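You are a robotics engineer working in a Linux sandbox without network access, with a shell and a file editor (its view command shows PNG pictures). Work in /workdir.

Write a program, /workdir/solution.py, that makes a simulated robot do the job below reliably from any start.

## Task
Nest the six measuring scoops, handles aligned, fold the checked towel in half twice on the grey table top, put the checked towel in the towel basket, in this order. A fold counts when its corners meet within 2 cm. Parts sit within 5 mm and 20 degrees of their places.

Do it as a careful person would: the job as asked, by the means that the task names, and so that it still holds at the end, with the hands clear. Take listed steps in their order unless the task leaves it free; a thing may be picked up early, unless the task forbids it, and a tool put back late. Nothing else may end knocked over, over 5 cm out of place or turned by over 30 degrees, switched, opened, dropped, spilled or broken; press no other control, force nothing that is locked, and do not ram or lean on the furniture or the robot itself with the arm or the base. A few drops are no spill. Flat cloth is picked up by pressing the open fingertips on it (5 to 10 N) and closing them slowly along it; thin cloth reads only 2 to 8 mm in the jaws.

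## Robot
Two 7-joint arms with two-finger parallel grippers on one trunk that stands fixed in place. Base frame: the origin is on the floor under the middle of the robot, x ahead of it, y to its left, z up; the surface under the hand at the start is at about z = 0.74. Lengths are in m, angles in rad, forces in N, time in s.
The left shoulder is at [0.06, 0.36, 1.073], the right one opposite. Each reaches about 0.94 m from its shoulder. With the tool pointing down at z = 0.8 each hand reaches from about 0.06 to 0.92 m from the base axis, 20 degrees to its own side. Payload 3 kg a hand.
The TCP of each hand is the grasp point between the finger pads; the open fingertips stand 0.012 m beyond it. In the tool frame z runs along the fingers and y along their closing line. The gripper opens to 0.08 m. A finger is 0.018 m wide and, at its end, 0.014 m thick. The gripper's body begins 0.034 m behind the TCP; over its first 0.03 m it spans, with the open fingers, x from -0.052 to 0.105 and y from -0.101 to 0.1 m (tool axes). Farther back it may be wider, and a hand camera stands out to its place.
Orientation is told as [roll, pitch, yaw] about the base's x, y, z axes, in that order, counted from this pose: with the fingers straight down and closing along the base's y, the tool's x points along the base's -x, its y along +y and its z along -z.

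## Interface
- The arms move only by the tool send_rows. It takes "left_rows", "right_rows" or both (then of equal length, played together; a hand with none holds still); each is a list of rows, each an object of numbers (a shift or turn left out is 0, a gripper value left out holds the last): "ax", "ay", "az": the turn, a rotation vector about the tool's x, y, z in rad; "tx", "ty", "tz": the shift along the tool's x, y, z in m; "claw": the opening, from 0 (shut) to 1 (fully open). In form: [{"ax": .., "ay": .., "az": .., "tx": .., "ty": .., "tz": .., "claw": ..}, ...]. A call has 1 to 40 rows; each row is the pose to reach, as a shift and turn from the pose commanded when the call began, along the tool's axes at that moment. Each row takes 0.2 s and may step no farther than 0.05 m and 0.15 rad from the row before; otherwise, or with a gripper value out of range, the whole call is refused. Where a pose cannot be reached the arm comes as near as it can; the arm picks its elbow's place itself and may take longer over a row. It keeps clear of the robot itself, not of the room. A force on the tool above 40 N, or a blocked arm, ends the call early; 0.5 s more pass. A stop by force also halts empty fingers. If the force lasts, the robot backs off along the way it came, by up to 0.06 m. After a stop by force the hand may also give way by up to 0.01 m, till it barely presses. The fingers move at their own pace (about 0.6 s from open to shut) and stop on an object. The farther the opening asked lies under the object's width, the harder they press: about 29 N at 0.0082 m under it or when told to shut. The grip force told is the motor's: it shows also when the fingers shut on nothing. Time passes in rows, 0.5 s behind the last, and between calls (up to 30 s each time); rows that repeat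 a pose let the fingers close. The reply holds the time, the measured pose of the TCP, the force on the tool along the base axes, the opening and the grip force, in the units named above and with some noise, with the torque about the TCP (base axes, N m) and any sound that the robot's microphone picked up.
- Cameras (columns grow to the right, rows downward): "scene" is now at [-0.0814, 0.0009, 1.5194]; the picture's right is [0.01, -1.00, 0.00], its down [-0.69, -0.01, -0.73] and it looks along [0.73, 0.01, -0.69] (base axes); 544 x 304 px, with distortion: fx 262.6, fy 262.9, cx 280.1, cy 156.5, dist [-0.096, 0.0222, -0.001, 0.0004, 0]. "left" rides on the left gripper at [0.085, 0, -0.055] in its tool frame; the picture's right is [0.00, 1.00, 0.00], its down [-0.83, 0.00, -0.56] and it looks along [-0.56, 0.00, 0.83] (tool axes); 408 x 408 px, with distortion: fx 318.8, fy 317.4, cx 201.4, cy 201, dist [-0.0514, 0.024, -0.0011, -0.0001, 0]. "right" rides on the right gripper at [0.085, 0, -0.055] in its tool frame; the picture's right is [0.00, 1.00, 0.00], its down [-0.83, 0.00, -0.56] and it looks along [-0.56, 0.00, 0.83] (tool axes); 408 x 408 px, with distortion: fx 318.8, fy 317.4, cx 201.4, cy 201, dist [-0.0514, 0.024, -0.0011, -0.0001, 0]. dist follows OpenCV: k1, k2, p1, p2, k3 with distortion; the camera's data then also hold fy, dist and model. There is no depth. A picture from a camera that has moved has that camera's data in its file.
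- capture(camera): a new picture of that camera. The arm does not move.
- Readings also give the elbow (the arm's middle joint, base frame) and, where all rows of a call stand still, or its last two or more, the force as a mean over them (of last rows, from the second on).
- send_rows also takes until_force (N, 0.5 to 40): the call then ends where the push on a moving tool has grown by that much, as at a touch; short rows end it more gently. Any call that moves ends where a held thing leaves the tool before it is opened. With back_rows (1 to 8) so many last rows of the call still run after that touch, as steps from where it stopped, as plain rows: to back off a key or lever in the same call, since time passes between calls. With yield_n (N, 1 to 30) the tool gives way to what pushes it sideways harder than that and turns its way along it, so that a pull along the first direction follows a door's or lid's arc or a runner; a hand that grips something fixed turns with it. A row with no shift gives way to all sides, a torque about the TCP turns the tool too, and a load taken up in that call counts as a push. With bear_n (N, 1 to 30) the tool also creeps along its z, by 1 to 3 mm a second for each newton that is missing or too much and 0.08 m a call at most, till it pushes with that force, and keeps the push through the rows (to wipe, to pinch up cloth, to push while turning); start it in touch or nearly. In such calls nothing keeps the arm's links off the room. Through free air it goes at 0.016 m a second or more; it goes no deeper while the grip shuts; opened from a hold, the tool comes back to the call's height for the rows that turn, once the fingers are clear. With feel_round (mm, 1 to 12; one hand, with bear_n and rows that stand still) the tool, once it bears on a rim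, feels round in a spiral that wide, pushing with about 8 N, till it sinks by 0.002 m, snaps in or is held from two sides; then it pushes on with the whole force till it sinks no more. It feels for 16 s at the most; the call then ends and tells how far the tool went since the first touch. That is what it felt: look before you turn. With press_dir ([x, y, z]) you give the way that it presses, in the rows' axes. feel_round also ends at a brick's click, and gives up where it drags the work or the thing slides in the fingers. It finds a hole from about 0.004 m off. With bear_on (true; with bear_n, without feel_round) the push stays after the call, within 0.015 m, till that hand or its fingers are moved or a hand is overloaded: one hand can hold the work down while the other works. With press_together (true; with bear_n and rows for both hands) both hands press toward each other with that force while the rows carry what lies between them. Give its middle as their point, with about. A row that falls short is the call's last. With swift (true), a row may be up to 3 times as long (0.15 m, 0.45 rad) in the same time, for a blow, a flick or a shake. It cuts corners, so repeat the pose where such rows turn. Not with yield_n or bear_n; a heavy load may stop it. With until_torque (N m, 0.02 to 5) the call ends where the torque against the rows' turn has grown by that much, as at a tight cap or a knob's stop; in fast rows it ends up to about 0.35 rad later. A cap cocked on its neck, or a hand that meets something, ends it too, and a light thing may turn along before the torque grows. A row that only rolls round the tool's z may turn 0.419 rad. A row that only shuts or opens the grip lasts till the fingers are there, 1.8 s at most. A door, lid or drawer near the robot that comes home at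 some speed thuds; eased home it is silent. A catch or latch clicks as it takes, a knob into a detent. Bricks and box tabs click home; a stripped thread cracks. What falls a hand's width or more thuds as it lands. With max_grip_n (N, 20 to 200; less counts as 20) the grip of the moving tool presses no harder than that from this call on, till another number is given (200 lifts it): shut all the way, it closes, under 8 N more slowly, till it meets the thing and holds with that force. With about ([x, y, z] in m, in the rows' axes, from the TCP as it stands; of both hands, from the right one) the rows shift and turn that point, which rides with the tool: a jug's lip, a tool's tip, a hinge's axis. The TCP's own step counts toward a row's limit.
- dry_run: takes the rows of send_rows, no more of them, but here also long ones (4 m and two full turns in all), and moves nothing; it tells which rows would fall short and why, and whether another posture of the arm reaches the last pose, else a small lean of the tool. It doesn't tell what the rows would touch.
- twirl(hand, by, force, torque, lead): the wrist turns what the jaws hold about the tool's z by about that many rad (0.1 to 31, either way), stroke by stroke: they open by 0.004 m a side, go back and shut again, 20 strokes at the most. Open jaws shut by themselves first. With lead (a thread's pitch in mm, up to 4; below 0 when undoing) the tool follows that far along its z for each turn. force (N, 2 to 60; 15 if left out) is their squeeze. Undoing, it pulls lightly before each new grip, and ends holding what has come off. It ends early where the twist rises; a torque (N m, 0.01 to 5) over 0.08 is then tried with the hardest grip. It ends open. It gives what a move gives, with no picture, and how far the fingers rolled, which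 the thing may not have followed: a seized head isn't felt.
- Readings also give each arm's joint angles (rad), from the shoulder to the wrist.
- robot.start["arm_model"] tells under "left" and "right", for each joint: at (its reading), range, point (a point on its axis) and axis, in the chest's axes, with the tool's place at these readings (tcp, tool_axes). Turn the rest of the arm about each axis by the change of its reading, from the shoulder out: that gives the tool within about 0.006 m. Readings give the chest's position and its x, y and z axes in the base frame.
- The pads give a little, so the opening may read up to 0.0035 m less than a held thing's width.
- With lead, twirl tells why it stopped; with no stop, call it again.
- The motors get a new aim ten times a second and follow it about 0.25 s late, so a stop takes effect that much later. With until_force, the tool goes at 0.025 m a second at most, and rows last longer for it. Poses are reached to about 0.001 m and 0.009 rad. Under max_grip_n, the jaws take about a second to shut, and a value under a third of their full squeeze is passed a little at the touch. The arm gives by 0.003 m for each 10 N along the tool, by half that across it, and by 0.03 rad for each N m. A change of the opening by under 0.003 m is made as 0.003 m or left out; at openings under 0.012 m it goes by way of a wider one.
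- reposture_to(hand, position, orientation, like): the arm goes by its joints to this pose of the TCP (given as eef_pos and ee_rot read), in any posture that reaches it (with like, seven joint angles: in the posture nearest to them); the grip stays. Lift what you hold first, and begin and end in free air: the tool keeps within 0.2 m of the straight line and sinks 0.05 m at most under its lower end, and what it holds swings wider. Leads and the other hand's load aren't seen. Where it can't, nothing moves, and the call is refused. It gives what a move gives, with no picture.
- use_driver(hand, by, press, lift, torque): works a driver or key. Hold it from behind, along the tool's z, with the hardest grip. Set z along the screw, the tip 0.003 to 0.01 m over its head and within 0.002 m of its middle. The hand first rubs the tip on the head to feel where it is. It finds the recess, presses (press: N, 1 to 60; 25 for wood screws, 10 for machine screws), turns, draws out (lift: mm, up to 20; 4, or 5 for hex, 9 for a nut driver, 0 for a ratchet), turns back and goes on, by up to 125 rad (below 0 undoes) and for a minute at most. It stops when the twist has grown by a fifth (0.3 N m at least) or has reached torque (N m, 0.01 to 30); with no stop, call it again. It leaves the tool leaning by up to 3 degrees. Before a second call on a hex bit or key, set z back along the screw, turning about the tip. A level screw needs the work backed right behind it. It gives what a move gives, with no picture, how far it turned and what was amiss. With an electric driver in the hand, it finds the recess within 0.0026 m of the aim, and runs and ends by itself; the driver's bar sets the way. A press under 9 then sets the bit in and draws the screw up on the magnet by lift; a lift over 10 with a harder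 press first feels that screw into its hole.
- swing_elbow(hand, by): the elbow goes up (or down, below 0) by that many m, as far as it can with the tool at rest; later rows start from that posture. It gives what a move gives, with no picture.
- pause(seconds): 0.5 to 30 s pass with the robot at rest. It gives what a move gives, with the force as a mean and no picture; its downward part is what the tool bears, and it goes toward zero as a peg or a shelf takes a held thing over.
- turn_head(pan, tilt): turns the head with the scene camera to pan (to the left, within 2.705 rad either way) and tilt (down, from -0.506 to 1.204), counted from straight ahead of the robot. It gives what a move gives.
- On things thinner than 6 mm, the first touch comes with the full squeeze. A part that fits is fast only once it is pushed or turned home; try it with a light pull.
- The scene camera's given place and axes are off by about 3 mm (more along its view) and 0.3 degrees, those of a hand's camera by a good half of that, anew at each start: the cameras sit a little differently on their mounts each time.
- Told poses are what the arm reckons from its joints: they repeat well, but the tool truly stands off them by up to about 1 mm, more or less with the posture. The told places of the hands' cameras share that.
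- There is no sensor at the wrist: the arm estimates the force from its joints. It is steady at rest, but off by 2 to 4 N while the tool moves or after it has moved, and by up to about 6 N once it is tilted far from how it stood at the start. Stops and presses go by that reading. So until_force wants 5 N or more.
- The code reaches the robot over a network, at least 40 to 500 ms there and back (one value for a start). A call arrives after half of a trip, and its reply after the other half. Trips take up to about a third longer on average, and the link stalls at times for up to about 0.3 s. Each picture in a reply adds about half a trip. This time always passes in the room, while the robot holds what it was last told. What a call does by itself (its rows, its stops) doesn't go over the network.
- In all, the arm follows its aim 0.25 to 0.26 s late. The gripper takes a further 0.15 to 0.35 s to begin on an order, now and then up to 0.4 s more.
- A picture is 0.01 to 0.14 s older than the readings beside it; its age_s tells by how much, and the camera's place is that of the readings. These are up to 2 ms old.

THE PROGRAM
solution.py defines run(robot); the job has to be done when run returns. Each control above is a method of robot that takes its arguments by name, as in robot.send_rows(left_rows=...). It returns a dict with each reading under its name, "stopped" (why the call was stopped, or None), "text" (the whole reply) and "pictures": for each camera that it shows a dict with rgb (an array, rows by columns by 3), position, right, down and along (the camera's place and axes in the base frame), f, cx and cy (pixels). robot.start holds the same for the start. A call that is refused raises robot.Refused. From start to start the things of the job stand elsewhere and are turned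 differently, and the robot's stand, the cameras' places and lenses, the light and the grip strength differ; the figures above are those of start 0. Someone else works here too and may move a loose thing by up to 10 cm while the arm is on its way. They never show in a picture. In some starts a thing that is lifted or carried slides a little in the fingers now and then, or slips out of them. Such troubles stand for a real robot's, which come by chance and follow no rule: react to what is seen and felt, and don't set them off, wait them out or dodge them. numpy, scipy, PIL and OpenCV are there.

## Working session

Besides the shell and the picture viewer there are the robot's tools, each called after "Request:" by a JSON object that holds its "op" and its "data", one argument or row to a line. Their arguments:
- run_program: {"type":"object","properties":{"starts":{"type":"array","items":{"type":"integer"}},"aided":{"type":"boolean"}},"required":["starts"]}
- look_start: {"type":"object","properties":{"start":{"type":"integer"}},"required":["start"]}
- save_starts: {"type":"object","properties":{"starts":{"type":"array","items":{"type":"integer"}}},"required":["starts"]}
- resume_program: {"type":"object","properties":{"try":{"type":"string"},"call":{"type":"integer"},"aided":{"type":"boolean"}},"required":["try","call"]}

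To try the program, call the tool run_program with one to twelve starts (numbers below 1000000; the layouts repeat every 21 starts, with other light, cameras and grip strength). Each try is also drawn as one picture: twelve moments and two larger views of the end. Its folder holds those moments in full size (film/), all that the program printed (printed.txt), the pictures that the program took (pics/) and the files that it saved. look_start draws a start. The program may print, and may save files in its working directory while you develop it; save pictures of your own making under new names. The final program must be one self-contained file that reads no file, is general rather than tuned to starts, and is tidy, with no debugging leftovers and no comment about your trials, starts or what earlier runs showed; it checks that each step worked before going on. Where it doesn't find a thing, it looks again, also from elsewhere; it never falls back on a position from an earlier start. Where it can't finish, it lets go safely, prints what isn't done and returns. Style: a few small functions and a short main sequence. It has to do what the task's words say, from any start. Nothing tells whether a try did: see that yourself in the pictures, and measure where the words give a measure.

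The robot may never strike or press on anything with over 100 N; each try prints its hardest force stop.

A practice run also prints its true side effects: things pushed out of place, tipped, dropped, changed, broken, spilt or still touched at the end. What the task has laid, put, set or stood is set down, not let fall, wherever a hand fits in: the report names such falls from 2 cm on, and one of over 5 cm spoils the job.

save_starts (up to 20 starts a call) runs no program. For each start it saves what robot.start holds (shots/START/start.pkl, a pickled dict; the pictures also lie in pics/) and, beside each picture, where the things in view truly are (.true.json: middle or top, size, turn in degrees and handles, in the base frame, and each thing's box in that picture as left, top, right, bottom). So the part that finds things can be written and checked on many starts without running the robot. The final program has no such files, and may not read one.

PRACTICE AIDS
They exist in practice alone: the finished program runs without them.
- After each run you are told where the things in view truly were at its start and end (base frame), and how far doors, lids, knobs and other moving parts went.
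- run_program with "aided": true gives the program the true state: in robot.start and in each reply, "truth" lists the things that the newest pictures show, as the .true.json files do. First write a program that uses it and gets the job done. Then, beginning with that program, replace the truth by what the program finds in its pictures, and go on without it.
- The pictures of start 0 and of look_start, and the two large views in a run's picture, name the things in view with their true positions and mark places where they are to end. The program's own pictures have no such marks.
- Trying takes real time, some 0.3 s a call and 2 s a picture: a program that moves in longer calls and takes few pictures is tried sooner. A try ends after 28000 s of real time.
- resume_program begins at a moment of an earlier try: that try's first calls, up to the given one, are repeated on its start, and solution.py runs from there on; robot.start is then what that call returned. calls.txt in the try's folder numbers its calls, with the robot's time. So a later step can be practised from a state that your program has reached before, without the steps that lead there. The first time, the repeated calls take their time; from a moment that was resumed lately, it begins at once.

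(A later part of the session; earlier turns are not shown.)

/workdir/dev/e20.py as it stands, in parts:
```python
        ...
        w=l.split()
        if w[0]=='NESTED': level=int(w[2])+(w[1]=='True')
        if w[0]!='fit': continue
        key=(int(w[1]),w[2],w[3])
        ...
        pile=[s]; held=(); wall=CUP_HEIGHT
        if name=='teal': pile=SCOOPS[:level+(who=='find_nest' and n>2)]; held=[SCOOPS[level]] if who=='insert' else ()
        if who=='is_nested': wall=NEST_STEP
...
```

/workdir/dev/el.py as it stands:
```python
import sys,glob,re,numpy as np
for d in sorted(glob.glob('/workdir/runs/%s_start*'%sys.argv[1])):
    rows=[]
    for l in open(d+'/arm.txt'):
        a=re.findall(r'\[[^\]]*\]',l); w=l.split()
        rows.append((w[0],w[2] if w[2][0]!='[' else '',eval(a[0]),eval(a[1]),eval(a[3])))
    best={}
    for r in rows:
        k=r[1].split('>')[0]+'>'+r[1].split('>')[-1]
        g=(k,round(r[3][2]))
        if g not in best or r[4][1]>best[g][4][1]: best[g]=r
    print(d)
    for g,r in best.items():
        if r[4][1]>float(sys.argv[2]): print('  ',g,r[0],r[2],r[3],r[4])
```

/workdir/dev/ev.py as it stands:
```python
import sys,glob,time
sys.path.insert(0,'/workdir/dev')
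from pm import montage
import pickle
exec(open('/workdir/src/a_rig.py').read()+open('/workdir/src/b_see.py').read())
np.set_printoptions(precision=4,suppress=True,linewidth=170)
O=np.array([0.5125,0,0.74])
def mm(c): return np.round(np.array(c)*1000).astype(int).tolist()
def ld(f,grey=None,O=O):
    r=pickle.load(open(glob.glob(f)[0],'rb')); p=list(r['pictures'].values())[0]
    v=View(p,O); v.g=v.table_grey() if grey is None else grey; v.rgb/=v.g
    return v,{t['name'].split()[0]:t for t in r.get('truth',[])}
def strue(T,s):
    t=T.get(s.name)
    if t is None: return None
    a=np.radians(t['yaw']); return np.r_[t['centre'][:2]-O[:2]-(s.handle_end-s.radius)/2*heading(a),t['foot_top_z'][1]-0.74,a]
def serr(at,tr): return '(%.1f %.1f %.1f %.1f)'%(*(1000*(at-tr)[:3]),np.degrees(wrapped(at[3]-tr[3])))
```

Request:
{"op": "run_program", "data": {
  "starts": [62,64,65,67,68,69,70,71,72,73,74,75],
  "aided": true
}}

```text
start 62: the program ran to its end; ended at 142 s after 92 calls; force stops 0; side effects: none; picture: runs/032_start62/film.png
truly, at the start (base frame, m): orange measuring scoop middle [0.735, 0.381, 0.769], turned 90.0 degrees; yellow measuring scoop middle [0.835, 0.376, 0.769], turned 90.0 degrees; purple measuring scoop middle [0.785, 0.458, 0.769], turned -90.0 degrees; red measuring scoop middle [0.677, 0.462, 0.769], turned -90.0 degrees; blue measuring scoop middle [0.589, 0.473, 0.768], turned -90.0 degrees; checked towel middle [0.748, 0.018, 0.741], its own corners [[0.574, 0.228, 0.741], [0.599, -0.195, 0.741], [0.916, -0.186, 0.741], [0.89, 0.237, 0.742]], 100% lying open; grey table top top [0.781, 0.04, 0.74], turned -90.0 degrees; towel basket top [0.723, -0.34, 0.744], turned -90.0 degrees; teal measuring scoop middle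 [0.625, 0.385, 0.769], turned 90.0 degrees; draining tray middle [0.723, 0.415, 0.747], turned -90.0 degrees; door lever middle [0.389, 0.722, 1.021], turned to -0.0 degrees (shut 0.0, open 40.0); towel basket middle [0.723, -0.34, 0.76], turned -90.0 degrees
truly, at the end (base frame, m): orange measuring scoop middle [0.624, 0.384, 0.773], turned 95.0 degrees; yellow measuring scoop middle [0.624, 0.386, 0.777], turned 96.0 degrees; purple measuring scoop middle [0.622, 0.389, 0.781], turned 99.0 degrees; red measuring scoop middle [0.621, 0.389, 0.784], turned 98.0 degrees; blue measuring scoop middle [0.622, 0.391, 0.788], turned 94.0 degrees; checked towel middle [0.748, 0.018, 0.741], its own corners [[0.574, 0.228, 0.741], [0.599, -0.195, 0.741], [0.916, -0.186, 0.741], [0.89, 0.237, 0.742]], 100% lying open; teal measuring scoop middle [0.625, 0.385, 0.769], turned 90.0 degrees; draining tray middle [0.723, 0.415, 0.747], turned -90.0 degrees; towel basket middle [0.723, -0.34, 0.76], turned -90.0 degrees
truly, parts that move: door lever turns from 0 (shut) to 40 (open) degrees: -0 at the start, -0 to -0 on the way, -0 at the end

start 64: the program ran to its end; ended at 166 s after 98 calls; force stops 0; side effects: none; picture: runs/032_start64/film.png
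truly, at the start (base frame, m): orange measuring scoop middle [0.735, 0.231, 0.769], turned 90.0 degrees; yellow measuring scoop middle [0.835, 0.226, 0.769], turned 90.0 degrees; purple measuring scoop middle [0.785, 0.308, 0.769], turned -90.0 degrees; red measuring scoop middle [0.677, 0.312, 0.769], turned -90.0 degrees; blue measuring scoop middle [0.589, 0.323, 0.768], turned -90.0 degrees; checked towel middle [0.723, -0.104, 0.741], its own corners [[0.556, 0.112, 0.741], [0.567, -0.311, 0.741], [0.883, -0.314, 0.741], [0.872, 0.11, 0.742]], 100% lying open; grey table top top [0.78, -0.11, 0.74], turned -90.0 degrees; towel basket top [0.723, -0.49, 0.744], turned -90.0 degrees; door lever middle [0.389, 0.572, 1.021], turned to -0.0 degrees (shut 0.0, open 40.0); teal measuring scoop middle [0.625, 0.235, 0.769], turned 90.0 degrees; towel basket middle [0.723, -0.49, 0.76], turned -90.0 degrees; draining tray middle [0.723, 0.265, 0.747], turned -90.0 degrees; door middle [0.1, 0.572, 0.999], turned to 0.0 degrees (shut 0.0, open 100.0)
truly, at the end (base frame, m): orange measuring scoop middle [0.625, 0.231, 0.773], turned 84.0 degrees; yellow measuring scoop middle [0.625, 0.235, 0.777], turned 84.0 degrees; purple measuring scoop middle [0.627, 0.236, 0.781], turned 81.0 degrees; red measuring scoop middle [0.629, 0.24, 0.784], turned 82.0 degrees; blue measuring scoop middle [0.625, 0.244, 0.788], turned 89.0 degrees; checked towel middle [0.723, -0.104, 0.741], its own corners [[0.556, 0.112, 0.741], [0.567, -0.311, 0.741], [0.883, -0.314, 0.741], [0.872, 0.11, 0.742]], 100% lying open; teal measuring scoop middle [0.625, 0.23, 0.769], turned 84.0 degrees; draining tray middle [0.723, 0.265, 0.747], turned -90.0 degrees; towel basket middle [0.723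, -0.49, 0.76], turned -90.0 degrees
truly, parts that move: door lever turns from 0 (shut) to 40 (open) degrees: -0 at the start, -0 to -0 on the way, -0 at the end; door turns from 0 (shut) to 100 (open) degrees: 0 at the start, 0 to 0 on the way, 0 at the end

start 65: the program ran to its end; ended at 146 s after 98 calls; force stops 0; side effects: none; picture: runs/032_start65/film.png
truly, at the start (base frame, m): orange measuring scoop middle [0.735, 0.231, 0.769], turned 90.0 degrees; yellow measuring scoop middle [0.835, 0.226, 0.769], turned 90.0 degrees; purple measuring scoop middle [0.785, 0.308, 0.769], turned -90.0 degrees; red measuring scoop middle [0.677, 0.312, 0.769], turned -90.0 degrees; blue measuring scoop middle [0.589, 0.323, 0.768], turned -90.0 degrees; checked towel middle [0.782, -0.121, 0.741], its own corners [[0.616, 0.095, 0.741], [0.626, -0.328, 0.741], [0.942, -0.331, 0.741], [0.932, 0.092, 0.742]], 100% lying open; grey table top top [0.78, -0.11, 0.74], turned -90.0 degrees; towel basket top [0.723, -0.49, 0.744], turned -90.0 degrees; door lever middle [0.389, 0.572, 1.021], turned to -0.0 degrees (shut 0.0, open 40.0); teal measuring scoop middle [0.625, 0.235, 0.769], turned 90.0 degrees; draining tray middle [0.723, 0.265, 0.747], turned -90.0 degrees; towel basket middle [0.723, -0.49, 0.76], turned -90.0 degrees
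truly, at the end (base frame, m): orange measuring scoop middle [0.624, 0.237, 0.773], turned 88.0 degrees; yellow measuring scoop middle [0.624, 0.238, 0.777], turned 88.0 degrees; purple measuring scoop middle [0.624, 0.239, 0.781], turned 88.0 degrees; red measuring scoop middle [0.627, 0.24, 0.784], turned 85.0 degrees; blue measuring scoop middle [0.625, 0.24, 0.788], turned 87.0 degrees; teal measuring scoop middle [0.624, 0.235, 0.769], turned 88.0 degrees; draining tray middle [0.723, 0.265, 0.747], turned -90.0 degrees; towel basket middle [0.723, -0.49, 0.76], turned -90.0 degrees
truly, parts that move: door lever turns from 0 (shut) to 40 (open) degrees: -0 at the start, -0 to -0 on the way, -0 at the end

start 67: the program ran to its end; ended at 146 s after 98 calls; force stops 0; side effects: none; picture: runs/032_start67/film.png
truly, at the start (base frame, m): orange measuring scoop middle [0.735, 0.231, 0.769], turned 90.0 degrees; yellow measuring scoop middle [0.835, 0.227, 0.769], turned 90.0 degrees; purple measuring scoop middle [0.785, 0.308, 0.769], turned -90.0 degrees; red measuring scoop middle [0.677, 0.312, 0.769], turned -90.0 degrees; blue measuring scoop middle [0.589, 0.323, 0.768], turned -90.0 degrees; checked towel middle [0.704, -0.132, 0.741], its own corners [[0.529, 0.077, 0.741], [0.556, -0.345, 0.741], [0.872, -0.335, 0.741], [0.845, 0.088, 0.742]], 100% lying open; grey table top top [0.78, -0.11, 0.74], turned -90.0 degrees; towel basket top [0.723, -0.49, 0.744], turned -90.0 degrees; teal measuring scoop middle [0.625, 0.236, 0.769], turned 90.0 degrees; door lever middle [0.389, 0.572, 1.021], turned to -0.0 degrees (shut 0.0, open 40.0); draining tray middle [0.723, 0.265, 0.747], turned -90.0 degrees; towel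 basket middle [0.723, -0.49, 0.76], turned -90.0 degrees
truly, at the end (base frame, m): orange measuring scoop middle [0.629, 0.235, 0.773], turned 81.0 degrees; yellow measuring scoop middle [0.629, 0.237, 0.777], turned 81.0 degrees; purple measuring scoop middle [0.63, 0.237, 0.781], turned 82.0 degrees; red measuring scoop middle [0.628, 0.24, 0.784], turned 84.0 degrees; blue measuring scoop middle [0.629, 0.241, 0.788], turned 85.0 degrees; checked towel middle [0.704, -0.132, 0.741], its own corners [[0.529, 0.077, 0.741], [0.556, -0.345, 0.741], [0.872, -0.335, 0.741], [0.845, 0.088, 0.742]], 100% lying open; teal measuring scoop middle [0.629, 0.234, 0.769], turned 81.0 degrees; draining tray middle [0.723, 0.265, 0.747], turned -90.0 degrees; towel basket middle [0.723, -0.49, 0.76], turned -90.0 degrees
truly, parts that move: door lever turns from 0 (shut) to 40 (open) degrees: -0 at the start, -0 to -0 on the way, -0 at the end

start 68: the program ran to its end; ended at 172 s after 103 calls; force stops 0; side effects: none; picture: runs/032_start68/film.png
truly, at the start (base frame, m): orange measuring scoop middle [0.735, 0.281, 0.769], turned 90.0 degrees; yellow measuring scoop middle [0.835, 0.276, 0.769], turned 90.0 degrees; purple measuring scoop middle [0.785, 0.358, 0.769], turned -90.0 degrees; red measuring scoop middle [0.677, 0.362, 0.769], turned -90.0 degrees; blue measuring scoop middle [0.589, 0.373, 0.768], turned -90.0 degrees; checked towel middle [0.777, -0.064, 0.741], its own corners [[0.618, 0.157, 0.741], [0.614, -0.266, 0.741], [0.93, -0.279, 0.741], [0.933, 0.145, 0.742]], 100% lying open; grey table top top [0.78, -0.06, 0.74], turned -90.0 degrees; towel basket top [0.723, -0.44, 0.744], turned -90.0 degrees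; door lever middle [0.389, 0.622, 1.021], turned to -0.0 degrees (shut 0.0, open 40.0); teal measuring scoop middle [0.625, 0.285, 0.769], turned 90.0 degrees; draining tray middle [0.723, 0.315, 0.747], turned -90.0 degrees
truly, at the end (base frame, m): orange measuring scoop middle [0.624, 0.283, 0.773], turned 90.0 degrees; yellow measuring scoop middle [0.624, 0.287, 0.777], turned 91.0 degrees; purple measuring scoop middle [0.626, 0.287, 0.781], turned 90.0 degrees; red measuring scoop middle [0.625, 0.289, 0.784], turned 91.0 degrees; blue measuring scoop middle [0.625, 0.29, 0.788], turned 89.0 degrees; teal measuring scoop middle [0.625, 0.284, 0.769], turned 90.0 degrees; draining tray middle [0.723, 0.315, 0.747], turned -90.0 degrees; towel basket middle [0.723, -0.44, 0.76], turned -90.0 degrees
truly, parts that move: door lever turns from 0 (shut) to 40 (open) degrees: -0 at the start, -0 to -0 on the way, -0 at the end
Trying to nest the yellow scoop: it is not in the jaws.

start 69: the program ran to its end; ended at 140 s after 90 calls; force stops 0; side effects: none; picture: runs/032_start69/film.png
truly, at the start (base frame, m): orange measuring scoop middle [0.735, 0.331, 0.769], turned 90.0 degrees; yellow measuring scoop middle [0.835, 0.326, 0.769], turned 90.0 degrees; purple measuring scoop middle [0.785, 0.408, 0.769], turned -90.0 degrees; red measuring scoop middle [0.677, 0.412, 0.769], turned -90.0 degrees; blue measuring scoop middle [0.589, 0.423, 0.768], turned -90.0 degrees; checked towel middle [0.699, -0.012, 0.741], its own corners [[0.515, 0.189, 0.741], [0.561, -0.232, 0.741], [0.876, -0.207, 0.741], [0.83, 0.213, 0.742]], 100% lying open; grey table top top [0.78, -0.01, 0.74], turned -90.0 degrees; towel basket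 top [0.723, -0.39, 0.744], turned -90.0 degrees; teal measuring scoop middle [0.625, 0.335, 0.769], turned 90.0 degrees; door lever middle [0.389, 0.672, 1.021], turned to -0.0 degrees (shut 0.0, open 40.0); draining tray middle [0.723, 0.365, 0.747], turned -90.0 degrees; towel basket middle [0.723, -0.39, 0.76], turned -90.0 degrees
truly, at the end (base frame, m): orange measuring scoop middle [0.625, 0.337, 0.773], turned 90.0 degrees; yellow measuring scoop middle [0.624, 0.339, 0.777], turned 91.0 degrees; purple measuring scoop middle [0.625, 0.338, 0.781], turned 90.0 degrees; red measuring scoop middle [0.623, 0.341, 0.784], turned 93.0 degrees; blue measuring scoop middle [0.622, 0.342, 0.788], turned 95.0 degrees; checked towel middle [0.699, -0.012, 0.741], its own corners [[0.515, 0.189, 0.741], [0.561, -0.232, 0.741], [0.876, -0.207, 0.741], [0.83, 0.213, 0.742]], 100% lying open; teal measuring scoop middle [0.625, 0.335, 0.769], turned 90.0 degrees; draining tray middle [0.723, 0.365, 0.747], turned -90.0 degrees; towel basket middle [0.723, -0.39, 0.76], turned -90.0 degrees
truly, parts that move: door lever turns from 0 (shut) to 40 (open) degrees: -0 at the start, -0 to -0 on the way, -0 at the end

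start 70: the program ran to its end; ended at 184 s after 106 calls; force stops 0; side effects: none; picture: runs/032_start70/film.png
truly, at the start (base frame, m): orange measuring scoop middle [0.735, 0.381, 0.769], turned 90.0 degrees; yellow measuring scoop middle [0.835, 0.376, 0.769], turned 90.0 degrees; purple measuring scoop middle [0.785, 0.458, 0.769], turned -90.0 degrees; red measuring scoop middle [0.677, 0.462, 0.769], turned -90.0 degrees; blue measuring scoop middle [0.589, 0.473, 0.768], turned -90.0 degrees; checked towel middle [0.706, 0.058, 0.741], its own corners [[0.524, 0.261, 0.741], [0.566, -0.16, 0.741], [0.881, -0.139, 0.741], [0.84, 0.282, 0.742]], 100% lying open; grey table top top [0.781, 0.04, 0.74], turned -90.0 degrees; towel basket top [0.723, -0.34, 0.744], turned -90.0 degrees; door lever middle [0.389, 0.722, 1.021], turned to -0.0 degrees (shut 0.0, open 40.0); teal measuring scoop middle [0.625, 0.385, 0.769], turned 90.0 degrees; draining tray middle [0.723, 0.415, 0.747], turned -90.0 degrees
truly, at the end (base frame, m): orange measuring scoop middle [0.623, 0.385, 0.773], turned 99.0 degrees; yellow measuring scoop middle [0.623, 0.387, 0.777], turned 99.0 degrees; purple measuring scoop middle [0.623, 0.388, 0.781], turned 99.0 degrees; red measuring scoop middle [0.622, 0.391, 0.784], turned 102.0 degrees; blue measuring scoop middle [0.62, 0.394, 0.788], turned 104.0 degrees; checked towel middle [0.706, 0.058, 0.741], its own corners [[0.524, 0.261, 0.741], [0.566, -0.16, 0.741], [0.881, -0.139, 0.741], [0.84, 0.282, 0.742]], 100% lying open; teal measuring scoop middle [0.624, 0.384, 0.769], turned 99.0 degrees; draining tray middle [0.723, 0.415, 0.747], turned -90.0 degrees; towel basket middle [0.723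, -0.34, 0.76], turned -90.0 degrees
truly, parts that move: door lever turns from 0 (shut) to 40 (open) degrees: -0 at the start, -0 to -0 on the way, -0 at the end

start 71: the program ran to its end; ended at 142 s after 90 calls; force stops 0; side effects: none; picture: runs/032_start71/film.png
truly, at the start (base frame, m): orange measuring scoop middle [0.735, 0.381, 0.769], turned 90.0 degrees; yellow measuring scoop middle [0.835, 0.377, 0.769], turned 90.0 degrees; purple measuring scoop middle [0.785, 0.458, 0.769], turned -90.0 degrees; red measuring scoop middle [0.677, 0.462, 0.769], turned -90.0 degrees; blue measuring scoop middle [0.589, 0.473, 0.768], turned -90.0 degrees; checked towel middle [0.767, 0.025, 0.741], its own corners [[0.6, 0.241, 0.741], [0.611, -0.182, 0.741], [0.927, -0.184, 0.741], [0.916, 0.239, 0.742]], 100% lying open; grey table top top [0.78, 0.04, 0.74], turned -90.0 degrees; towel basket top [0.723, -0.34, 0.744], turned -90.0 degrees; teal measuring scoop middle [0.625, 0.386, 0.769], turned 90.0 degrees; door lever middle [0.389, 0.722, 1.021], turned to -0.0 degrees (shut 0.0, open 40.0); draining tray middle [0.723, 0.415, 0.747], turned -90.0 degrees
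truly, at the end (base frame, m): orange measuring scoop middle [0.627, 0.384, 0.773], turned 88.0 degrees; yellow measuring scoop middle [0.629, 0.385, 0.777], turned 89.0 degrees; purple measuring scoop middle [0.628, 0.385, 0.781], turned 89.0 degrees; red measuring scoop middle [0.628, 0.387, 0.784], turned 88.0 degrees; blue measuring scoop middle [0.626, 0.386, 0.788], turned 88.0 degrees; teal measuring scoop middle [0.625, 0.381, 0.769], turned 90.0 degrees; draining tray middle [0.723, 0.415, 0.747], turned -90.0 degrees; towel basket middle [0.723, -0.34, 0.76], turned -90.0 degrees
truly, parts that move: door lever turns from 0 (shut) to 40 (open) degrees: -0 at the start, -0 to -0 on the way, -0 at the end

start 72: the program ran to its end; ended at 166 s after 98 calls; force stops 0; side effects: none; picture: runs/032_start72/film.png
truly, at the start (base frame, m): orange measuring scoop middle [0.735, 0.331, 0.769], turned 90.0 degrees; yellow measuring scoop middle [0.835, 0.327, 0.769], turned 90.0 degrees; purple measuring scoop middle [0.785, 0.408, 0.769], turned -90.0 degrees; red measuring scoop middle [0.677, 0.412, 0.769], turned -90.0 degrees; blue measuring scoop middle [0.589, 0.423, 0.768], turned -90.0 degrees; checked towel middle [0.691, 0.009, 0.741], its own corners [[0.515, 0.217, 0.741], [0.544, -0.205, 0.741], [0.861, -0.193, 0.741], [0.831, 0.229, 0.742]], 100% lying open; grey table top top [0.78, -0.01, 0.74], turned -90.0 degrees; towel basket top [0.723, -0.39, 0.744], turned -90.0 degrees; teal measuring scoop middle [0.625, 0.336, 0.769], turned 90.0 degrees; door lever middle [0.389, 0.672, 1.021], turned to -0.0 degrees (shut 0.0, open 40.0); draining tray middle [0.723, 0.365, 0.747], turned -90.0 degrees
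truly, at the end (base frame, m): orange measuring scoop middle [0.626, 0.333, 0.773], turned 90.0 degrees; yellow measuring scoop middle [0.626, 0.337, 0.777], turned 90.0 degrees; purple measuring scoop middle [0.627, 0.341, 0.781], turned 90.0 degrees; red measuring scoop middle [0.629, 0.345, 0.784], turned 87.0 degrees; blue measuring scoop middle [0.629, 0.349, 0.788], turned 90.0 degrees; checked towel middle [0.691, 0.009, 0.741], its own corners [[0.515, 0.217, 0.741], [0.544, -0.205, 0.741], [0.861, -0.193, 0.741], [0.831, 0.229, 0.742]], 100% lying open; teal measuring scoop middle [0.625, 0.335, 0.769], turned 90.0 degrees; draining tray middle [0.723, 0.365, 0.747], turned -90.0 degrees; towel basket middle [0.723, -0.39, 0.76], turned -90.0 degrees
truly, parts that move: door lever turns from 0 (shut) to 40 (open) degrees: -0 at the start, -0 to -0 on the way, -0 at the end

start 73: the program ran to its end; ended at 142 s after 90 calls; force stops 0; side effects: none; picture: runs/032_start73/film.png
truly, at the start (base frame, m): orange measuring scoop middle [0.735, 0.231, 0.769], turned 90.0 degrees; yellow measuring scoop middle [0.835, 0.226, 0.769], turned 90.0 degrees; purple measuring scoop middle [0.785, 0.308, 0.769], turned -90.0 degrees; red measuring scoop middle [0.677, 0.312, 0.769], turned -90.0 degrees; blue measuring scoop middle [0.589, 0.323, 0.768], turned -90.0 degrees; checked towel middle [0.696, -0.115, 0.741], its own corners [[0.52, 0.094, 0.741], [0.549, -0.329, 0.741], [0.865, -0.318, 0.741], [0.836, 0.105, 0.742]], 100% lying open; grey table top top [0.78, -0.11, 0.74], turned -90.0 degrees; towel basket top [0.723, -0.49, 0.744], turned -90.0 degrees; door lever middle [0.389, 0.572, 1.021], turned to -0.0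 degrees (shut 0.0, open 40.0); teal measuring scoop middle [0.625, 0.235, 0.769], turned 90.0 degrees; draining tray middle [0.723, 0.265, 0.747], turned -90.0 degrees; towel basket middle [0.723, -0.49, 0.76], turned -90.0 degrees
truly, at the end (base frame, m): orange measuring scoop middle [0.624, 0.236, 0.773], turned 92.0 degrees; yellow measuring scoop middle [0.624, 0.238, 0.777], turned 94.0 degrees; purple measuring scoop middle [0.626, 0.238, 0.781], turned 95.0 degrees; red measuring scoop middle [0.625, 0.241, 0.784], turned 98.0 degrees; blue measuring scoop middle [0.628, 0.242, 0.788], turned 91.0 degrees; checked towel middle [0.696, -0.115, 0.741], its own corners [[0.52, 0.094, 0.741], [0.549, -0.329, 0.741], [0.865, -0.318, 0.741], [0.836, 0.105, 0.742]], 100% lying open; teal measuring scoop middle [0.625, 0.235, 0.769], turned 90.0 degrees; draining tray middle [0.723, 0.265, 0.747], turned -90.0 degrees; towel basket middle [0.723, -0.49, 0.76], turned -90.0 degrees
truly, parts that move: door lever turns from 0 (shut) to 40 (open) degrees: -0 at the start, -0 to -0 on the way, -0 at the end

start 74: the program ran to its end; ended at 162 s after 100 calls; force stops 0; side effects: none; picture: runs/032_start74/film.png
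truly, at the start (base frame, m): orange measuring scoop middle [0.735, 0.231, 0.769], turned 90.0 degrees; yellow measuring scoop middle [0.835, 0.226, 0.769], turned 90.0 degrees; purple measuring scoop middle [0.785, 0.308, 0.769], turned -90.0 degrees; red measuring scoop middle [0.677, 0.312, 0.769], turned -90.0 degrees; blue measuring scoop middle [0.589, 0.323, 0.768], turned -90.0 degrees; checked towel middle [0.709, -0.113, 0.741], its own corners [[0.544, 0.104, 0.741], [0.551, -0.319, 0.741], [0.868, -0.324, 0.741], [0.86, 0.099, 0.742]], 100% lying open; grey table top top [0.78, -0.11, 0.74], turned -90.0 degrees; towel basket top [0.723, -0.49, 0.744], turned -90.0 degrees; teal measuring scoop middle [0.625, 0.235, 0.769], turned 90.0 degrees; draining tray middle [0.723, 0.265, 0.747], turned -90.0 degrees; door lever middle [0.389, 0.572, 1.021], turned to -0.0 degrees (shut 0.0, open 40.0)
truly, at the end (base frame, m): orange measuring scoop middle [0.626, 0.24, 0.773], turned 87.0 degrees; yellow measuring scoop middle [0.626, 0.24, 0.777], turned 87.0 degrees; purple measuring scoop middle [0.628, 0.24, 0.781], turned 82.0 degrees; red measuring scoop middle [0.628, 0.241, 0.784], turned 84.0 degrees; blue measuring scoop middle [0.626, 0.244, 0.788], turned 90.0 degrees; checked towel middle [0.709, -0.113, 0.741], its own corners [[0.544, 0.104, 0.741], [0.551, -0.319, 0.741], [0.868, -0.324, 0.741], [0.86, 0.099, 0.742]], 100% lying open; teal measuring scoop middle [0.625, 0.236, 0.769], turned 90.0 degrees; draining tray middle [0.723, 0.265, 0.747], turned -90.0 degrees; towel basket middle [0.723, -0.49, 0.76], turned -90.0 degrees
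truly, parts that move: door lever turns from 0 (shut) to 40 (open) degrees: -0 at the start, -0 to -0 on the way, -0 at the end
Trying to nest the blue scoop: the fingers met something.

start 75: the program ran to its end; ended at 193 s after 98 calls; force stops 0; side effects: none; picture: runs/032_start75/film.png
truly, at the start (base frame, m): orange measuring scoop middle [0.735, 0.231, 0.769], turned 90.0 degrees; yellow measuring scoop middle [0.835, 0.226, 0.769], turned 90.0 degrees; purple measuring scoop middle [0.785, 0.308, 0.769], turned -90.0 degrees; red measuring scoop middle [0.677, 0.312, 0.769], turned -90.0 degrees; blue measuring scoop middle [0.589, 0.323, 0.768], turned -90.0 degrees; checked towel middle [0.718, -0.133, 0.741], its own corners [[0.541, 0.075, 0.741], [0.572, -0.348, 0.741], [0.888, -0.335, 0.741], [0.857, 0.087, 0.742]], 100% lying open; grey table top top [0.78, -0.11, 0.74], turned -90.0 degrees; towel basket top [0.723, -0.49, 0.744], turned -90.0 degrees; teal measuring scoop middle [0.625, 0.235, 0.769], turned 90.0 degrees; door lever middle [0.389, 0.572, 1.021], turned to -0.0 degrees (shut 0.0, open 40.0); draining tray middle [0.723, 0.265, 0.747], turned -90.0 degrees
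truly, at the end (base frame, m): orange measuring scoop middle [0.625, 0.231, 0.773], turned 89.0 degrees; yellow measuring scoop middle [0.625, 0.232, 0.777], turned 89.0 degrees; purple measuring scoop middle [0.625, 0.237, 0.781], turned 89.0 degrees; red measuring scoop middle [0.623, 0.24, 0.784], turned 93.0 degrees; blue measuring scoop middle [0.624, 0.241, 0.788], turned 89.0 degrees; checked towel middle [0.718, -0.133, 0.741], its own corners [[0.541, 0.075, 0.741], [0.572, -0.348, 0.741], [0.888, -0.335, 0.741], [0.857, 0.087, 0.742]], 100% lying open; teal measuring scoop middle [0.625, 0.23, 0.769], turned 89.0 degrees; draining tray middle [0.723, 0.265, 0.747], turned -90.0 degrees; towel basket middle [0.723, -0.49, 0.76], turned -90.0 degrees
truly, parts that move: door lever turns from 0 (shut) to 40 (open) degrees: -0 at the start, -0 to -0 on the way, -0 at the end
```

```bash
cd /workdir && for d in runs/032_*; do echo ${d##*start}; grep -E "fan|STOP|PRINT" $d/log.txt | cut -c1-150; done; sed -i "s/        if w\[0\]!='fit': continue/        if w[0]!='fit' or w[2]=='align_handles': continue/; s/        if w\[0\]=='NESTED': level/        if w[0]=='NESTED' and w[1]!='fan': level/" dev/e20.py; sed -i "s/pile=SCOOPS\[:level+(who=='find_nest' and n>2)\]/pile=SCOOPS[:level+(who=='find_nest' and n>2)]/; s/held=\[SCOOPS\[level\]\] if who=='insert'/held=[SCOOPS[min(level,5)]] if who=='insert'/" dev/e20.py; python3 dev/e20.py 032; python3 dev/el.py 032 0.385 | grep -A3 -E "start(64|65|67|73|74|75)"
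```

```text
62
  fan [1.65 0.41]
  NESTED fan 5 [(1, -2, 4, 5), (2, -2, 8, 6), (1, 0, 11, 9), (0, -2, 15, 8), (-1, -1, 19, 4)]
64
  STOP 17 nest_scoops>add_scoop>insert>lower stopped in row 10 (left hand): the force on the tool changed by as much as was asked; the 
  STOP 33 nest_scoops>add_scoop>insert>lower stopped in row 10 (left hand): the force on the tool changed by as much as was asked; the 
  STOP 65 nest_scoops>add_scoop>insert>lower stopped in row 10 (left hand): the force on the tool changed by as much as was asked; the 
  fan [1.47 0.56]
  NESTED fan 5 [(2, -1, 4, 2), (4, -1, 8, 3), (5, -2, 11, 1), (6, -1, 15, 8), (4, -1, 19, -10)]
  fan [1.47 0.41]
  NESTED fan 5 [(0, 0, 4, 0), (0, 2, 8, 0), (0, 2, 11, -3), (2, 4, 15, -2), (2, 6, 19, 5)]
65
  fan [1.54 0.44]
  NESTED fan 5 [(1, 1, 4, -1), (0, 0, 8, 3), (1, 0, 11, 1), (2, -1, 15, -5), (1, -1, 19, -2)]
  fan [1.5  0.34]
  NESTED fan 5 [(0, 1, 4, 0), (0, 0, 8, 0), (0, 0, 11, 0), (1, -1, 15, -3), (0, -2, 19, -1)]
67
  fan [1.42 0.46]
  NESTED fan 5 [(1, -1, 4, -1), (3, 0, 8, 0), (5, -2, 11, -9), (3, -2, 15, -5), (3, -1, 19, -2)]
  fan [1.44 0.32]
  NESTED fan 5 [(0, 0, 4, 0), (0, 0, 8, 0), (1, -2, 11, 1), (0, 0, 15, 3), (1, -1, 19, 4)]
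68
PRINT Trying to nest the yellow scoop: it is not in the jaws.
  fan [1.55 0.3 ]
  NESTED fan 5 [(-1, -3, 4, 0), (-1, 0, 8, 1), (1, -2, 11, 0), (0, -1, 15, 1), (-1, -1, 19, -1)]
69
  fan [1.61 0.37]
  NESTED fan 5 [(0, 1, 4, 0), (-1, 1, 8, 1), (0, -2, 11, 0), (-1, 0, 15, 3), (0, 0, 19, 5)]
70
  fan [1.52 0.48]
  NESTED fan 5 [(0, 0, 4, -4), (3, 0, 8, -1), (5, -1, 11, -5), (3, -1, 15, -4), (1, 0, 19, 3)]
  fan [1.73 0.67]
  NESTED fan 5 [(0, 0, 4, 0), (0, 0, 7, 1), (0, -1, 11, 2), (-2, 1, 15, 6), (7, -25, 112, 32)]
  fan [1.78 0.34]
  NESTED fan 5 [(-1, 0, 4, 0), (-1, 0, 8, 0), (0, 0, 11, 0), (0, 1, 15, 3), (0, 3, 19, 5)]
71
  fan [1.54 0.28]
  NESTED fan 5 [(1, 2, 4, -2), (4, 1, 8, -1), (3, 0, 11, -1), (2, 0, 15, -2), (0, -2, 19, -2)]
72
  fan [1.57 0.48]
  NESTED fan 5 [(0, -2, 4, 2), (-1, 0, 8, 3), (-3, -1, 11, 3), (0, -1, 15, 2), (0, -2, 19, -5)]
  fan [1.53 0.35]
  NESTED fan 5 [(1, -4, 4, 0), (1, -1, 8, 0), (2, 2, 11, 0), (3, 4, 15, -3), (4, 6, 19, 0)]
73
  fan [1.58 0.41]
  NESTED fan 5 [(0, 0, 4, 2), (1, 0, 8, 4), (3, -1, 11, 5), (4, 0, 15, 8), (4, 0, 19, 1)]
74
  STOP 75 nest_scoops>add_scoop>lower stopped in row 5 (left hand): the force on the tool changed by as much as was asked; the c
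PRINT Trying to nest the blue scoop: the fingers met something.
  fan [1.51 0.4 ]
  NESTED fan 5 [(0, 3, 4, -3), (0, 1, 8, -3), (-1, 0, 11, -8), (0, -1, 15, -6), (1, 1, 19, 0)]
75
  STOP 33 nest_scoops>add_scoop>insert>lower stopped in row 10 (left hand): the force on the tool changed by as much as was asked; the 
  fan [1.56 0.51]
  NESTED fan 5 [(2, -2, 4, 1), (3, -2, 8, 3), (6, 0, 11, -1), (3, -1, 15, 10), (1, -1, 19, 5)]
  fan [1.59 0.35]
  NESTED fan 5 [(0, 0, 4, 0), (0, -1, 8, 0), (0, 3, 11, 0), (0, 4, 15, 4), (-1, 4, 19, 0)]
('add_scoop', 'blue', 0) 13 q 0.76..0.82 guess [5. 2.] mean [-0.5 -0.8 -0.9 -0.4] sd [1.6 1.9 1.6 0.3]
('add_scoop', 'orange', 0) 12 q 0.82..0.85 guess [5. 1.] mean [-0.1 -0.8 -0.2  0.6] sd [1.5 1.6 1.7 0.1]
('add_scoop', 'purple', 0) 13 q 0.66..0.74 guess [5. 2.] mean [ 0.2 -0.8 -1.3 -0.5] sd [1.3 1.9 1.6 0.1]
('add_scoop', 'red', 0) 12 q 0.81..0.86 guess [5. 2.] mean [-0.4  0.6  0.5 -0.4] sd [1.3 1.8 1.7 0.1]
('add_scoop', 'yellow', 0) 14 q 0.89..0.89 guess [5. 3.] mean [-0.6 -0.5  0.1  0.3] sd [1.6 1.8 1.8 0.2]
('find_nest', 'teal', 1) 24 q 0.72..0.82 guess [6. 1.] mean [ 0.5 -0.8 -1.9  1.4] sd [1.6 1.7 1.9 1.4]
('find_nest', 'teal', 2) 13 q 0.73..0.80 guess [5. 0.] mean [ 0.6 -0.7 -2.6  2.8] sd [1.5 1.8 1.7 0.8]
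('find_nest', 'teal', 3) 12 q 0.74..0.78 guess [5. 0.] mean [ 0.4  0.1 -1.4  1.9] sd [1.3 2.1 1.3 0.8]
('find_nest', 'teal', 4) 12 q 0.74..0.77 guess [5. 0.] mean [ 0.4  0.1 -1.4  1.2] sd [1.4 2.1 1.4 1. ]
('find_nest', 'teal', 5) 13 q 0.63..0.77 guess [4. 0.] mean [ 0.2 -0.1 -1.7  1.8] sd [1.6 2.2 1.5 1.1]
('find_nest', 'teal', 6) 19 q 0.73..0.78 guess [5. 0.] mean [ 0.5 -0.1 -1.5  1.8] sd [1.3 1.9 1.5 0.9]
('insert', 'blue', 0) 12 q 0.81..0.83 guess [0. 0.] mean [-0.   1.9 -1.9 -0.6] sd [1.4 2.1 1.9 0.3]
('insert', 'orange', 0) 12 q 0.74..0.75 guess [0. 0.] mean [ 0.3 -0.  -1.6  2.3] sd [1.7 1.6 1.7 1.1]
('insert', 'purple', 0) 12 q 0.85..0.88 guess [0. 0.] mean [-0.4  1.9 -2.4  0.5] sd [1.5 2.2 1.9 1.3]
('insert', 'red', 0) 12 q 0.76..0.85 guess [0. 0.] mean [ 0.2  0.7 -1.7  0. ] sd [1.5 2.5 1.6 1.3]
('insert', 'teal', 1) 12 q 0.78..0.87 guess [0. 0.] mean [ 0.6 -0.1 -1.5  0.2] sd [1.6 1.6 1.8 0.2]
('insert', 'teal', 2) 12 q 0.71..0.85 guess [0. 0.] mean [ 0.4 -0.3 -1.3  2.1] sd [1.7 1.7 1.7 1.4]
('insert', 'teal', 3) 12 q 0.71..0.76 guess [0. 0.] mean [ 0.2  0.2 -1.5  2.4] sd [1.4 2.2 1.7 0.8]
('insert', 'teal', 4) 12 q 0.73..0.76 guess [0. 0.] mean [ 0.3  0.2 -1.4  2.8] sd [1.3 2.2 1.6 0.8]
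('insert', 'teal', 5) 12 q 0.73..0.76 guess [0. 0.] mean [ 0.3 -0.1 -1.1  3.1] sd [1.3 2.  1.7 1.2]
('insert', 'yellow', 0) 12 q 0.70..0.75 guess [0. 0.] mean [ 0.3 -0.2 -1.2  3.3] sd [1.9 1.4 1.6 0.8]
('is_nested', 'blue', 0) 13 q 0.00..0.94 guess [0. 0.] mean [ 0.7 -0.7  0.4 -0. ] sd [1.5 2.3 2.4 0.3]
('is_nested', 'orange', 0) 12 q 0.84..0.92 guess [0. 0.] mean [-1.3 -0.8  0.7 -0.5] sd [1.7 1.8 1.7 0.3]
('is_nested', 'purple', 0) 12 q 0.91..0.94 guess [0. 0.] mean [ 0.6  1.  -1.7 -0.2] sd [1.6 2.1 1.6 0.7]
('is_nested', 'red', 0) 12 q 0.83..0.87 guess [0. 0.] mean [ 0.5 -3.8  4.  -0.2] sd [1.6 3.  2.4 0.3]
('is_nested', 'yellow', 0) 13 q 0.46..0.87 guess [0. 0.] mean [-2.4 -0.5  1.7 -0.3] sd [1.7 1.6 1.4 0.3]
/workdir/runs/032_start64
   ('nest_scoops>find_pile', -2) 39 [0.757, 0.33, 0.876] [0.05, -0.0, -1.5] [0.32, 0.39, 1.27]
   ('nest_scoops>add_scoop', -2) 41 [0.761, 0.334, 0.819] [0.05, 0.0, -1.57] [0.34, 0.4, 1.24]
   ('nest_scoops>lower', -2) 42 [0.762, 0.333, 0.818] [0.05, 0.0, -1.58] [0.34, 0.4, 1.24]
/workdir/runs/032_start65
   ('nest_scoops>find_pile', -2) 39 [0.754, 0.33, 0.876] [0.05, -0.0, -1.5] [0.32, 0.39, 1.27]
   ('nest_scoops>add_scoop', -2) 41 [0.76, 0.333, 0.819] [0.06, 0.0, -1.58] [0.34, 0.4, 1.24]
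   ('nest_scoops>lower', -2) 42 [0.758, 0.334, 0.818] [0.05, -0.0, -1.57] [0.34, 0.4, 1.24]
/workdir/runs/032_start67
   ('nest_scoops>find_pile', -1) 39 [0.755, 0.329, 0.876] [0.05, -0.0, -1.49] [0.32, 0.39, 1.27]
   ('nest_scoops>add_scoop', -2) 41 [0.757, 0.332, 0.818] [0.05, 0.0, -1.58] [0.34, 0.4, 1.24]
   ('nest_scoops>lower', -2) 42 [0.758, 0.332, 0.818] [0.05, 0.0, -1.58] [0.34, 0.4, 1.24]
--
/workdir/runs/032_start73
   ('nest_scoops>find_pile', -1) 39 [0.753, 0.334, 0.876] [0.04, 0.0, -1.49] [0.32, 0.4, 1.27]
   ('nest_scoops>add_scoop', -2) 41 [0.76, 0.338, 0.819] [0.06, 0.0, -1.58] [0.34, 0.4, 1.24]
   ('nest_scoops>lower', -2) 42 [0.759, 0.337, 0.818] [0.05, 0.0, -1.58] [0.34, 0.4, 1.24]
/workdir/runs/032_start74
   ('nest_scoops>find_pile', -1) 39 [0.754, 0.33, 0.875] [0.04, 0.0, -1.49] [0.32, 0.4, 1.27]
   ('nest_scoops>add_scoop', -2) 41 [0.756, 0.331, 0.82] [0.05, 0.0, -1.57] [0.34, 0.4, 1.24]
   ('nest_scoops>lower', -2) 42 [0.756, 0.332, 0.819] [0.05, 0.0, -1.57] [0.34, 0.4, 1.24]
/workdir/runs/032_start75
   ('nest_scoops>find_pile', -2) 39 [0.756, 0.331, 0.876] [0.05, 0.0, -1.5] [0.32, 0.39, 1.27]
   ('nest_scoops>add_scoop', -2) 41 [0.758, 0.335, 0.818] [0.05, 0.0, -1.58] [0.34, 0.4, 1.24]
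   ('nest_scoops>lower', -2) 42 [0.758, 0.336, 0.818] [0.05, 0.0, -1.58] [0.34, 0.4, 1.24]
```

```bash
cd /workdir; wc -l src/*.py; cat src/a_rig.py
```

```text
  169 src/a_rig.py
  180 src/b_see.py
  391 src/c_act.py
  740 total
"""Nest the six measuring scoops, fold the checked towel twice and lay it in its basket.

Places are told in the table's frame: the origin lies on the top's front edge, x runs into the
table, y to the left and z up. A pose is [x, y, z, yaw, ahead, left]: the TCP, its turn about the
upright, and how far the fingers lean toward +x and +y. The four corners of a rectangle are listed
near left, near right, far right, far left.
"""
from collections import namedtuple

import cv2
import numpy as np
from scipy import ndimage, optimize
from scipy.spatial.transform import Rotation

HANDS = ("left", "right")
SIDE = {"left": 1, "right": -1}
TABLE_Z = 0.74
FULL_OPENING = 0.08
FINGERTIP = 0.012
CAMERA = np.array([0.085, 0.0, -0.055])
FINGERS_DOWN = np.diag([-1.0, 1.0, -1.0])
PIXEL = 0.001

Scoop = namedtuple("Scoop", "name hues chroma radius handle_end")
SCOOPS = [
    Scoop("teal", (150, 195), 0.08, 0.044, 0.089),
    Scoop("orange", (9, 33), 0.12, 0.039, 0.087),
    Scoop("yellow", (36, 65), 0.12, 0.0335, 0.0845),
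    Scoop("purple", (250, 310), 0.045, 0.0285, 0.0825),
    Scoop("red", (-20, 9), 0.10, 0.023, 0.080),
    Scoop("blue", (200, 240), 0.055, 0.018, 0.078),
]
HANDLE_WIDTH = 0.0175
CUP_HEIGHT = 0.05
CUP_POINTS = 90
TAPER = 0.05
RIM_Z = 0.0535
NEST_STEP = 0.0037
PINCH_OPENING = 0.02
FAR_EDGE = 0.197
FLAP_FALL = 0.032
LAY_LEAN = -0.35
BASKET_RIM_Z = 0.04


class Trouble(Exception):
    """A step did not go as planned."""


def expect(condition, otherwise):
    if not condition:
        raise Trouble(otherwise)


# ---------------------------------------------------------------- geometry

def heading(angle):
    return np.array([np.cos(angle), np.sin(angle)])


def azimuth(vector):
    return np.arctan2(vector[1], vector[0])


def wrapped(angle, middle=0.0):
    return (angle - middle + np.pi) % (2 * np.pi) + middle - np.pi


def turned(points, angle):
    return np.asarray(points) @ np.array([heading(angle), heading(angle + np.pi / 2)])


def distance(a, b):
    return np.linalg.norm(np.subtract(a, b), axis=-1)


def pose(xy, z, yaw, ahead=0.0, left=0.0):
    return np.array([*xy, z, yaw, ahead, left])


def shifted(tool, x=0.0, y=0.0, z=0.0):
    return tool + [x, y, z, 0, 0, 0]


def tool_axes(tool):
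    rotation = Rotation.from_rotvec([tool[5], -tool[4], 0]) * Rotation.from_euler("z", tool[3])
    return rotation.as_matrix() @ FINGERS_DOWN


def placing(point, tool):
    """The pose that brings this point of the tool, instead of the TCP, to the given place."""
    return shifted(tool, *(-tool_axes(tool) @ point))


def overhead(xy, height, yaw, lean):
    """The pose that holds the hand's camera over a place, leaning it toward straight down."""
    return placing(CAMERA, pose(xy, height, yaw, *(-lean * heading(yaw))))


# ---------------------------------------------------------------- the robot

class Rig:
    """The robot, moved and read in the table's frame."""

    def __init__(self, robot):
        self.robot, self.state = robot, robot.start
        self.origin = np.array([0.0, 0.0, TABLE_Z])
        self.grey = {}

    def pose(self, hand):
        place = self.state[hand + "_eef_pos"] - self.origin
        turn = Rotation.from_euler("xyz", self.state[hand + "_ee_rot"]).as_matrix()
        ahead, left = -turn[:2, 2] / np.sinc(np.arccos(min(turn[2, 2], 1.0)) / np.pi)
        yaw = azimuth(Rotation.from_rotvec([-left, ahead, 0]).apply(turn[:, 0]))
        return np.array([*place, wrapped(yaw, -SIDE[hand]), ahead, left])

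    def width(self, hand):
        return self.state[hand + "_grip_width"]

    def row(self, hand, tool, opening):
        now = self.pose(hand)
        back = tool_axes(now).T
        turn = Rotation.from_matrix(back @ tool_axes(tool)).as_rotvec()
        row = dict(zip(("tx", "ty", "tz", "ax", "ay", "az"), [*back @ (tool - now)[:3], *turn]))
        if opening is not None:
            row["claw"] = opening / FULL_OPENING
        return {key: float(value) for key, value in row.items()}

    def play(self, paths, openings, **options):
        """Play poses row by row. Tells whether an until_force call ended at a touch."""
        for first in range(0, len(openings), 40):
            part = slice(first, first + 40)
            rows = {hand + "_rows": [self.row(hand, *row) for row in zip(path[part], openings[part])]
                    for hand, path in paths.items()}
            self.state = self.robot.send_rows(**rows, **options)
            if self.state["stopped"]:
                expect("until_force" in options, self.state["stopped"])
                return True
            free = slice(2 if "bear_n" in options else 3)
            for hand, path in paths.items():
                expect(distance(self.pose(hand)[free], path[part][-1][free]) < 0.01,
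                       f"the {hand} hand cannot reach its place")
        return False

    def move(self, goals, step=0.04, opening=None, **options):
        """Move the hands together, in straight lines through their lists of poses."""
        stops = np.array([[self.pose(hand), *poses] for hand, poses in goals.items()])
        legs = []
        for start, end in zip(stops.swapaxes(0, 1), stops.swapaxes(0, 1)[1:]):
            rows = max(distance(start[:, :3], end[:, :3]).max() / step,
                       distance(start[:, 3:], end[:, 3:]).max() / 0.13)
            legs.extend(np.linspace(start, end, int(rows) + 2)[1:])
        paths = dict(zip(goals, np.swapaxes(legs, 0, 1)))
        return self.play(paths, [opening] * len(legs), **options)

    def stay(self, hands, openings, **options):
        self.play({hand: [self.pose(hand)] * len(openings) for hand in hands}, openings, **options)

    def rise(self, hands, by, **options):
        self.move({hand: [shifted(self.pose(hand), z=by)] for hand in hands}, 0.02, **options)

    def look(self, hand):
        view = View(self.robot.capture(camera=hand)["pictures"][hand], self.origin)
        if hand not in self.grey:
            self.grey[hand] = view.table_grey()
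        view.rgb /= self.grey[hand]
        return view
```

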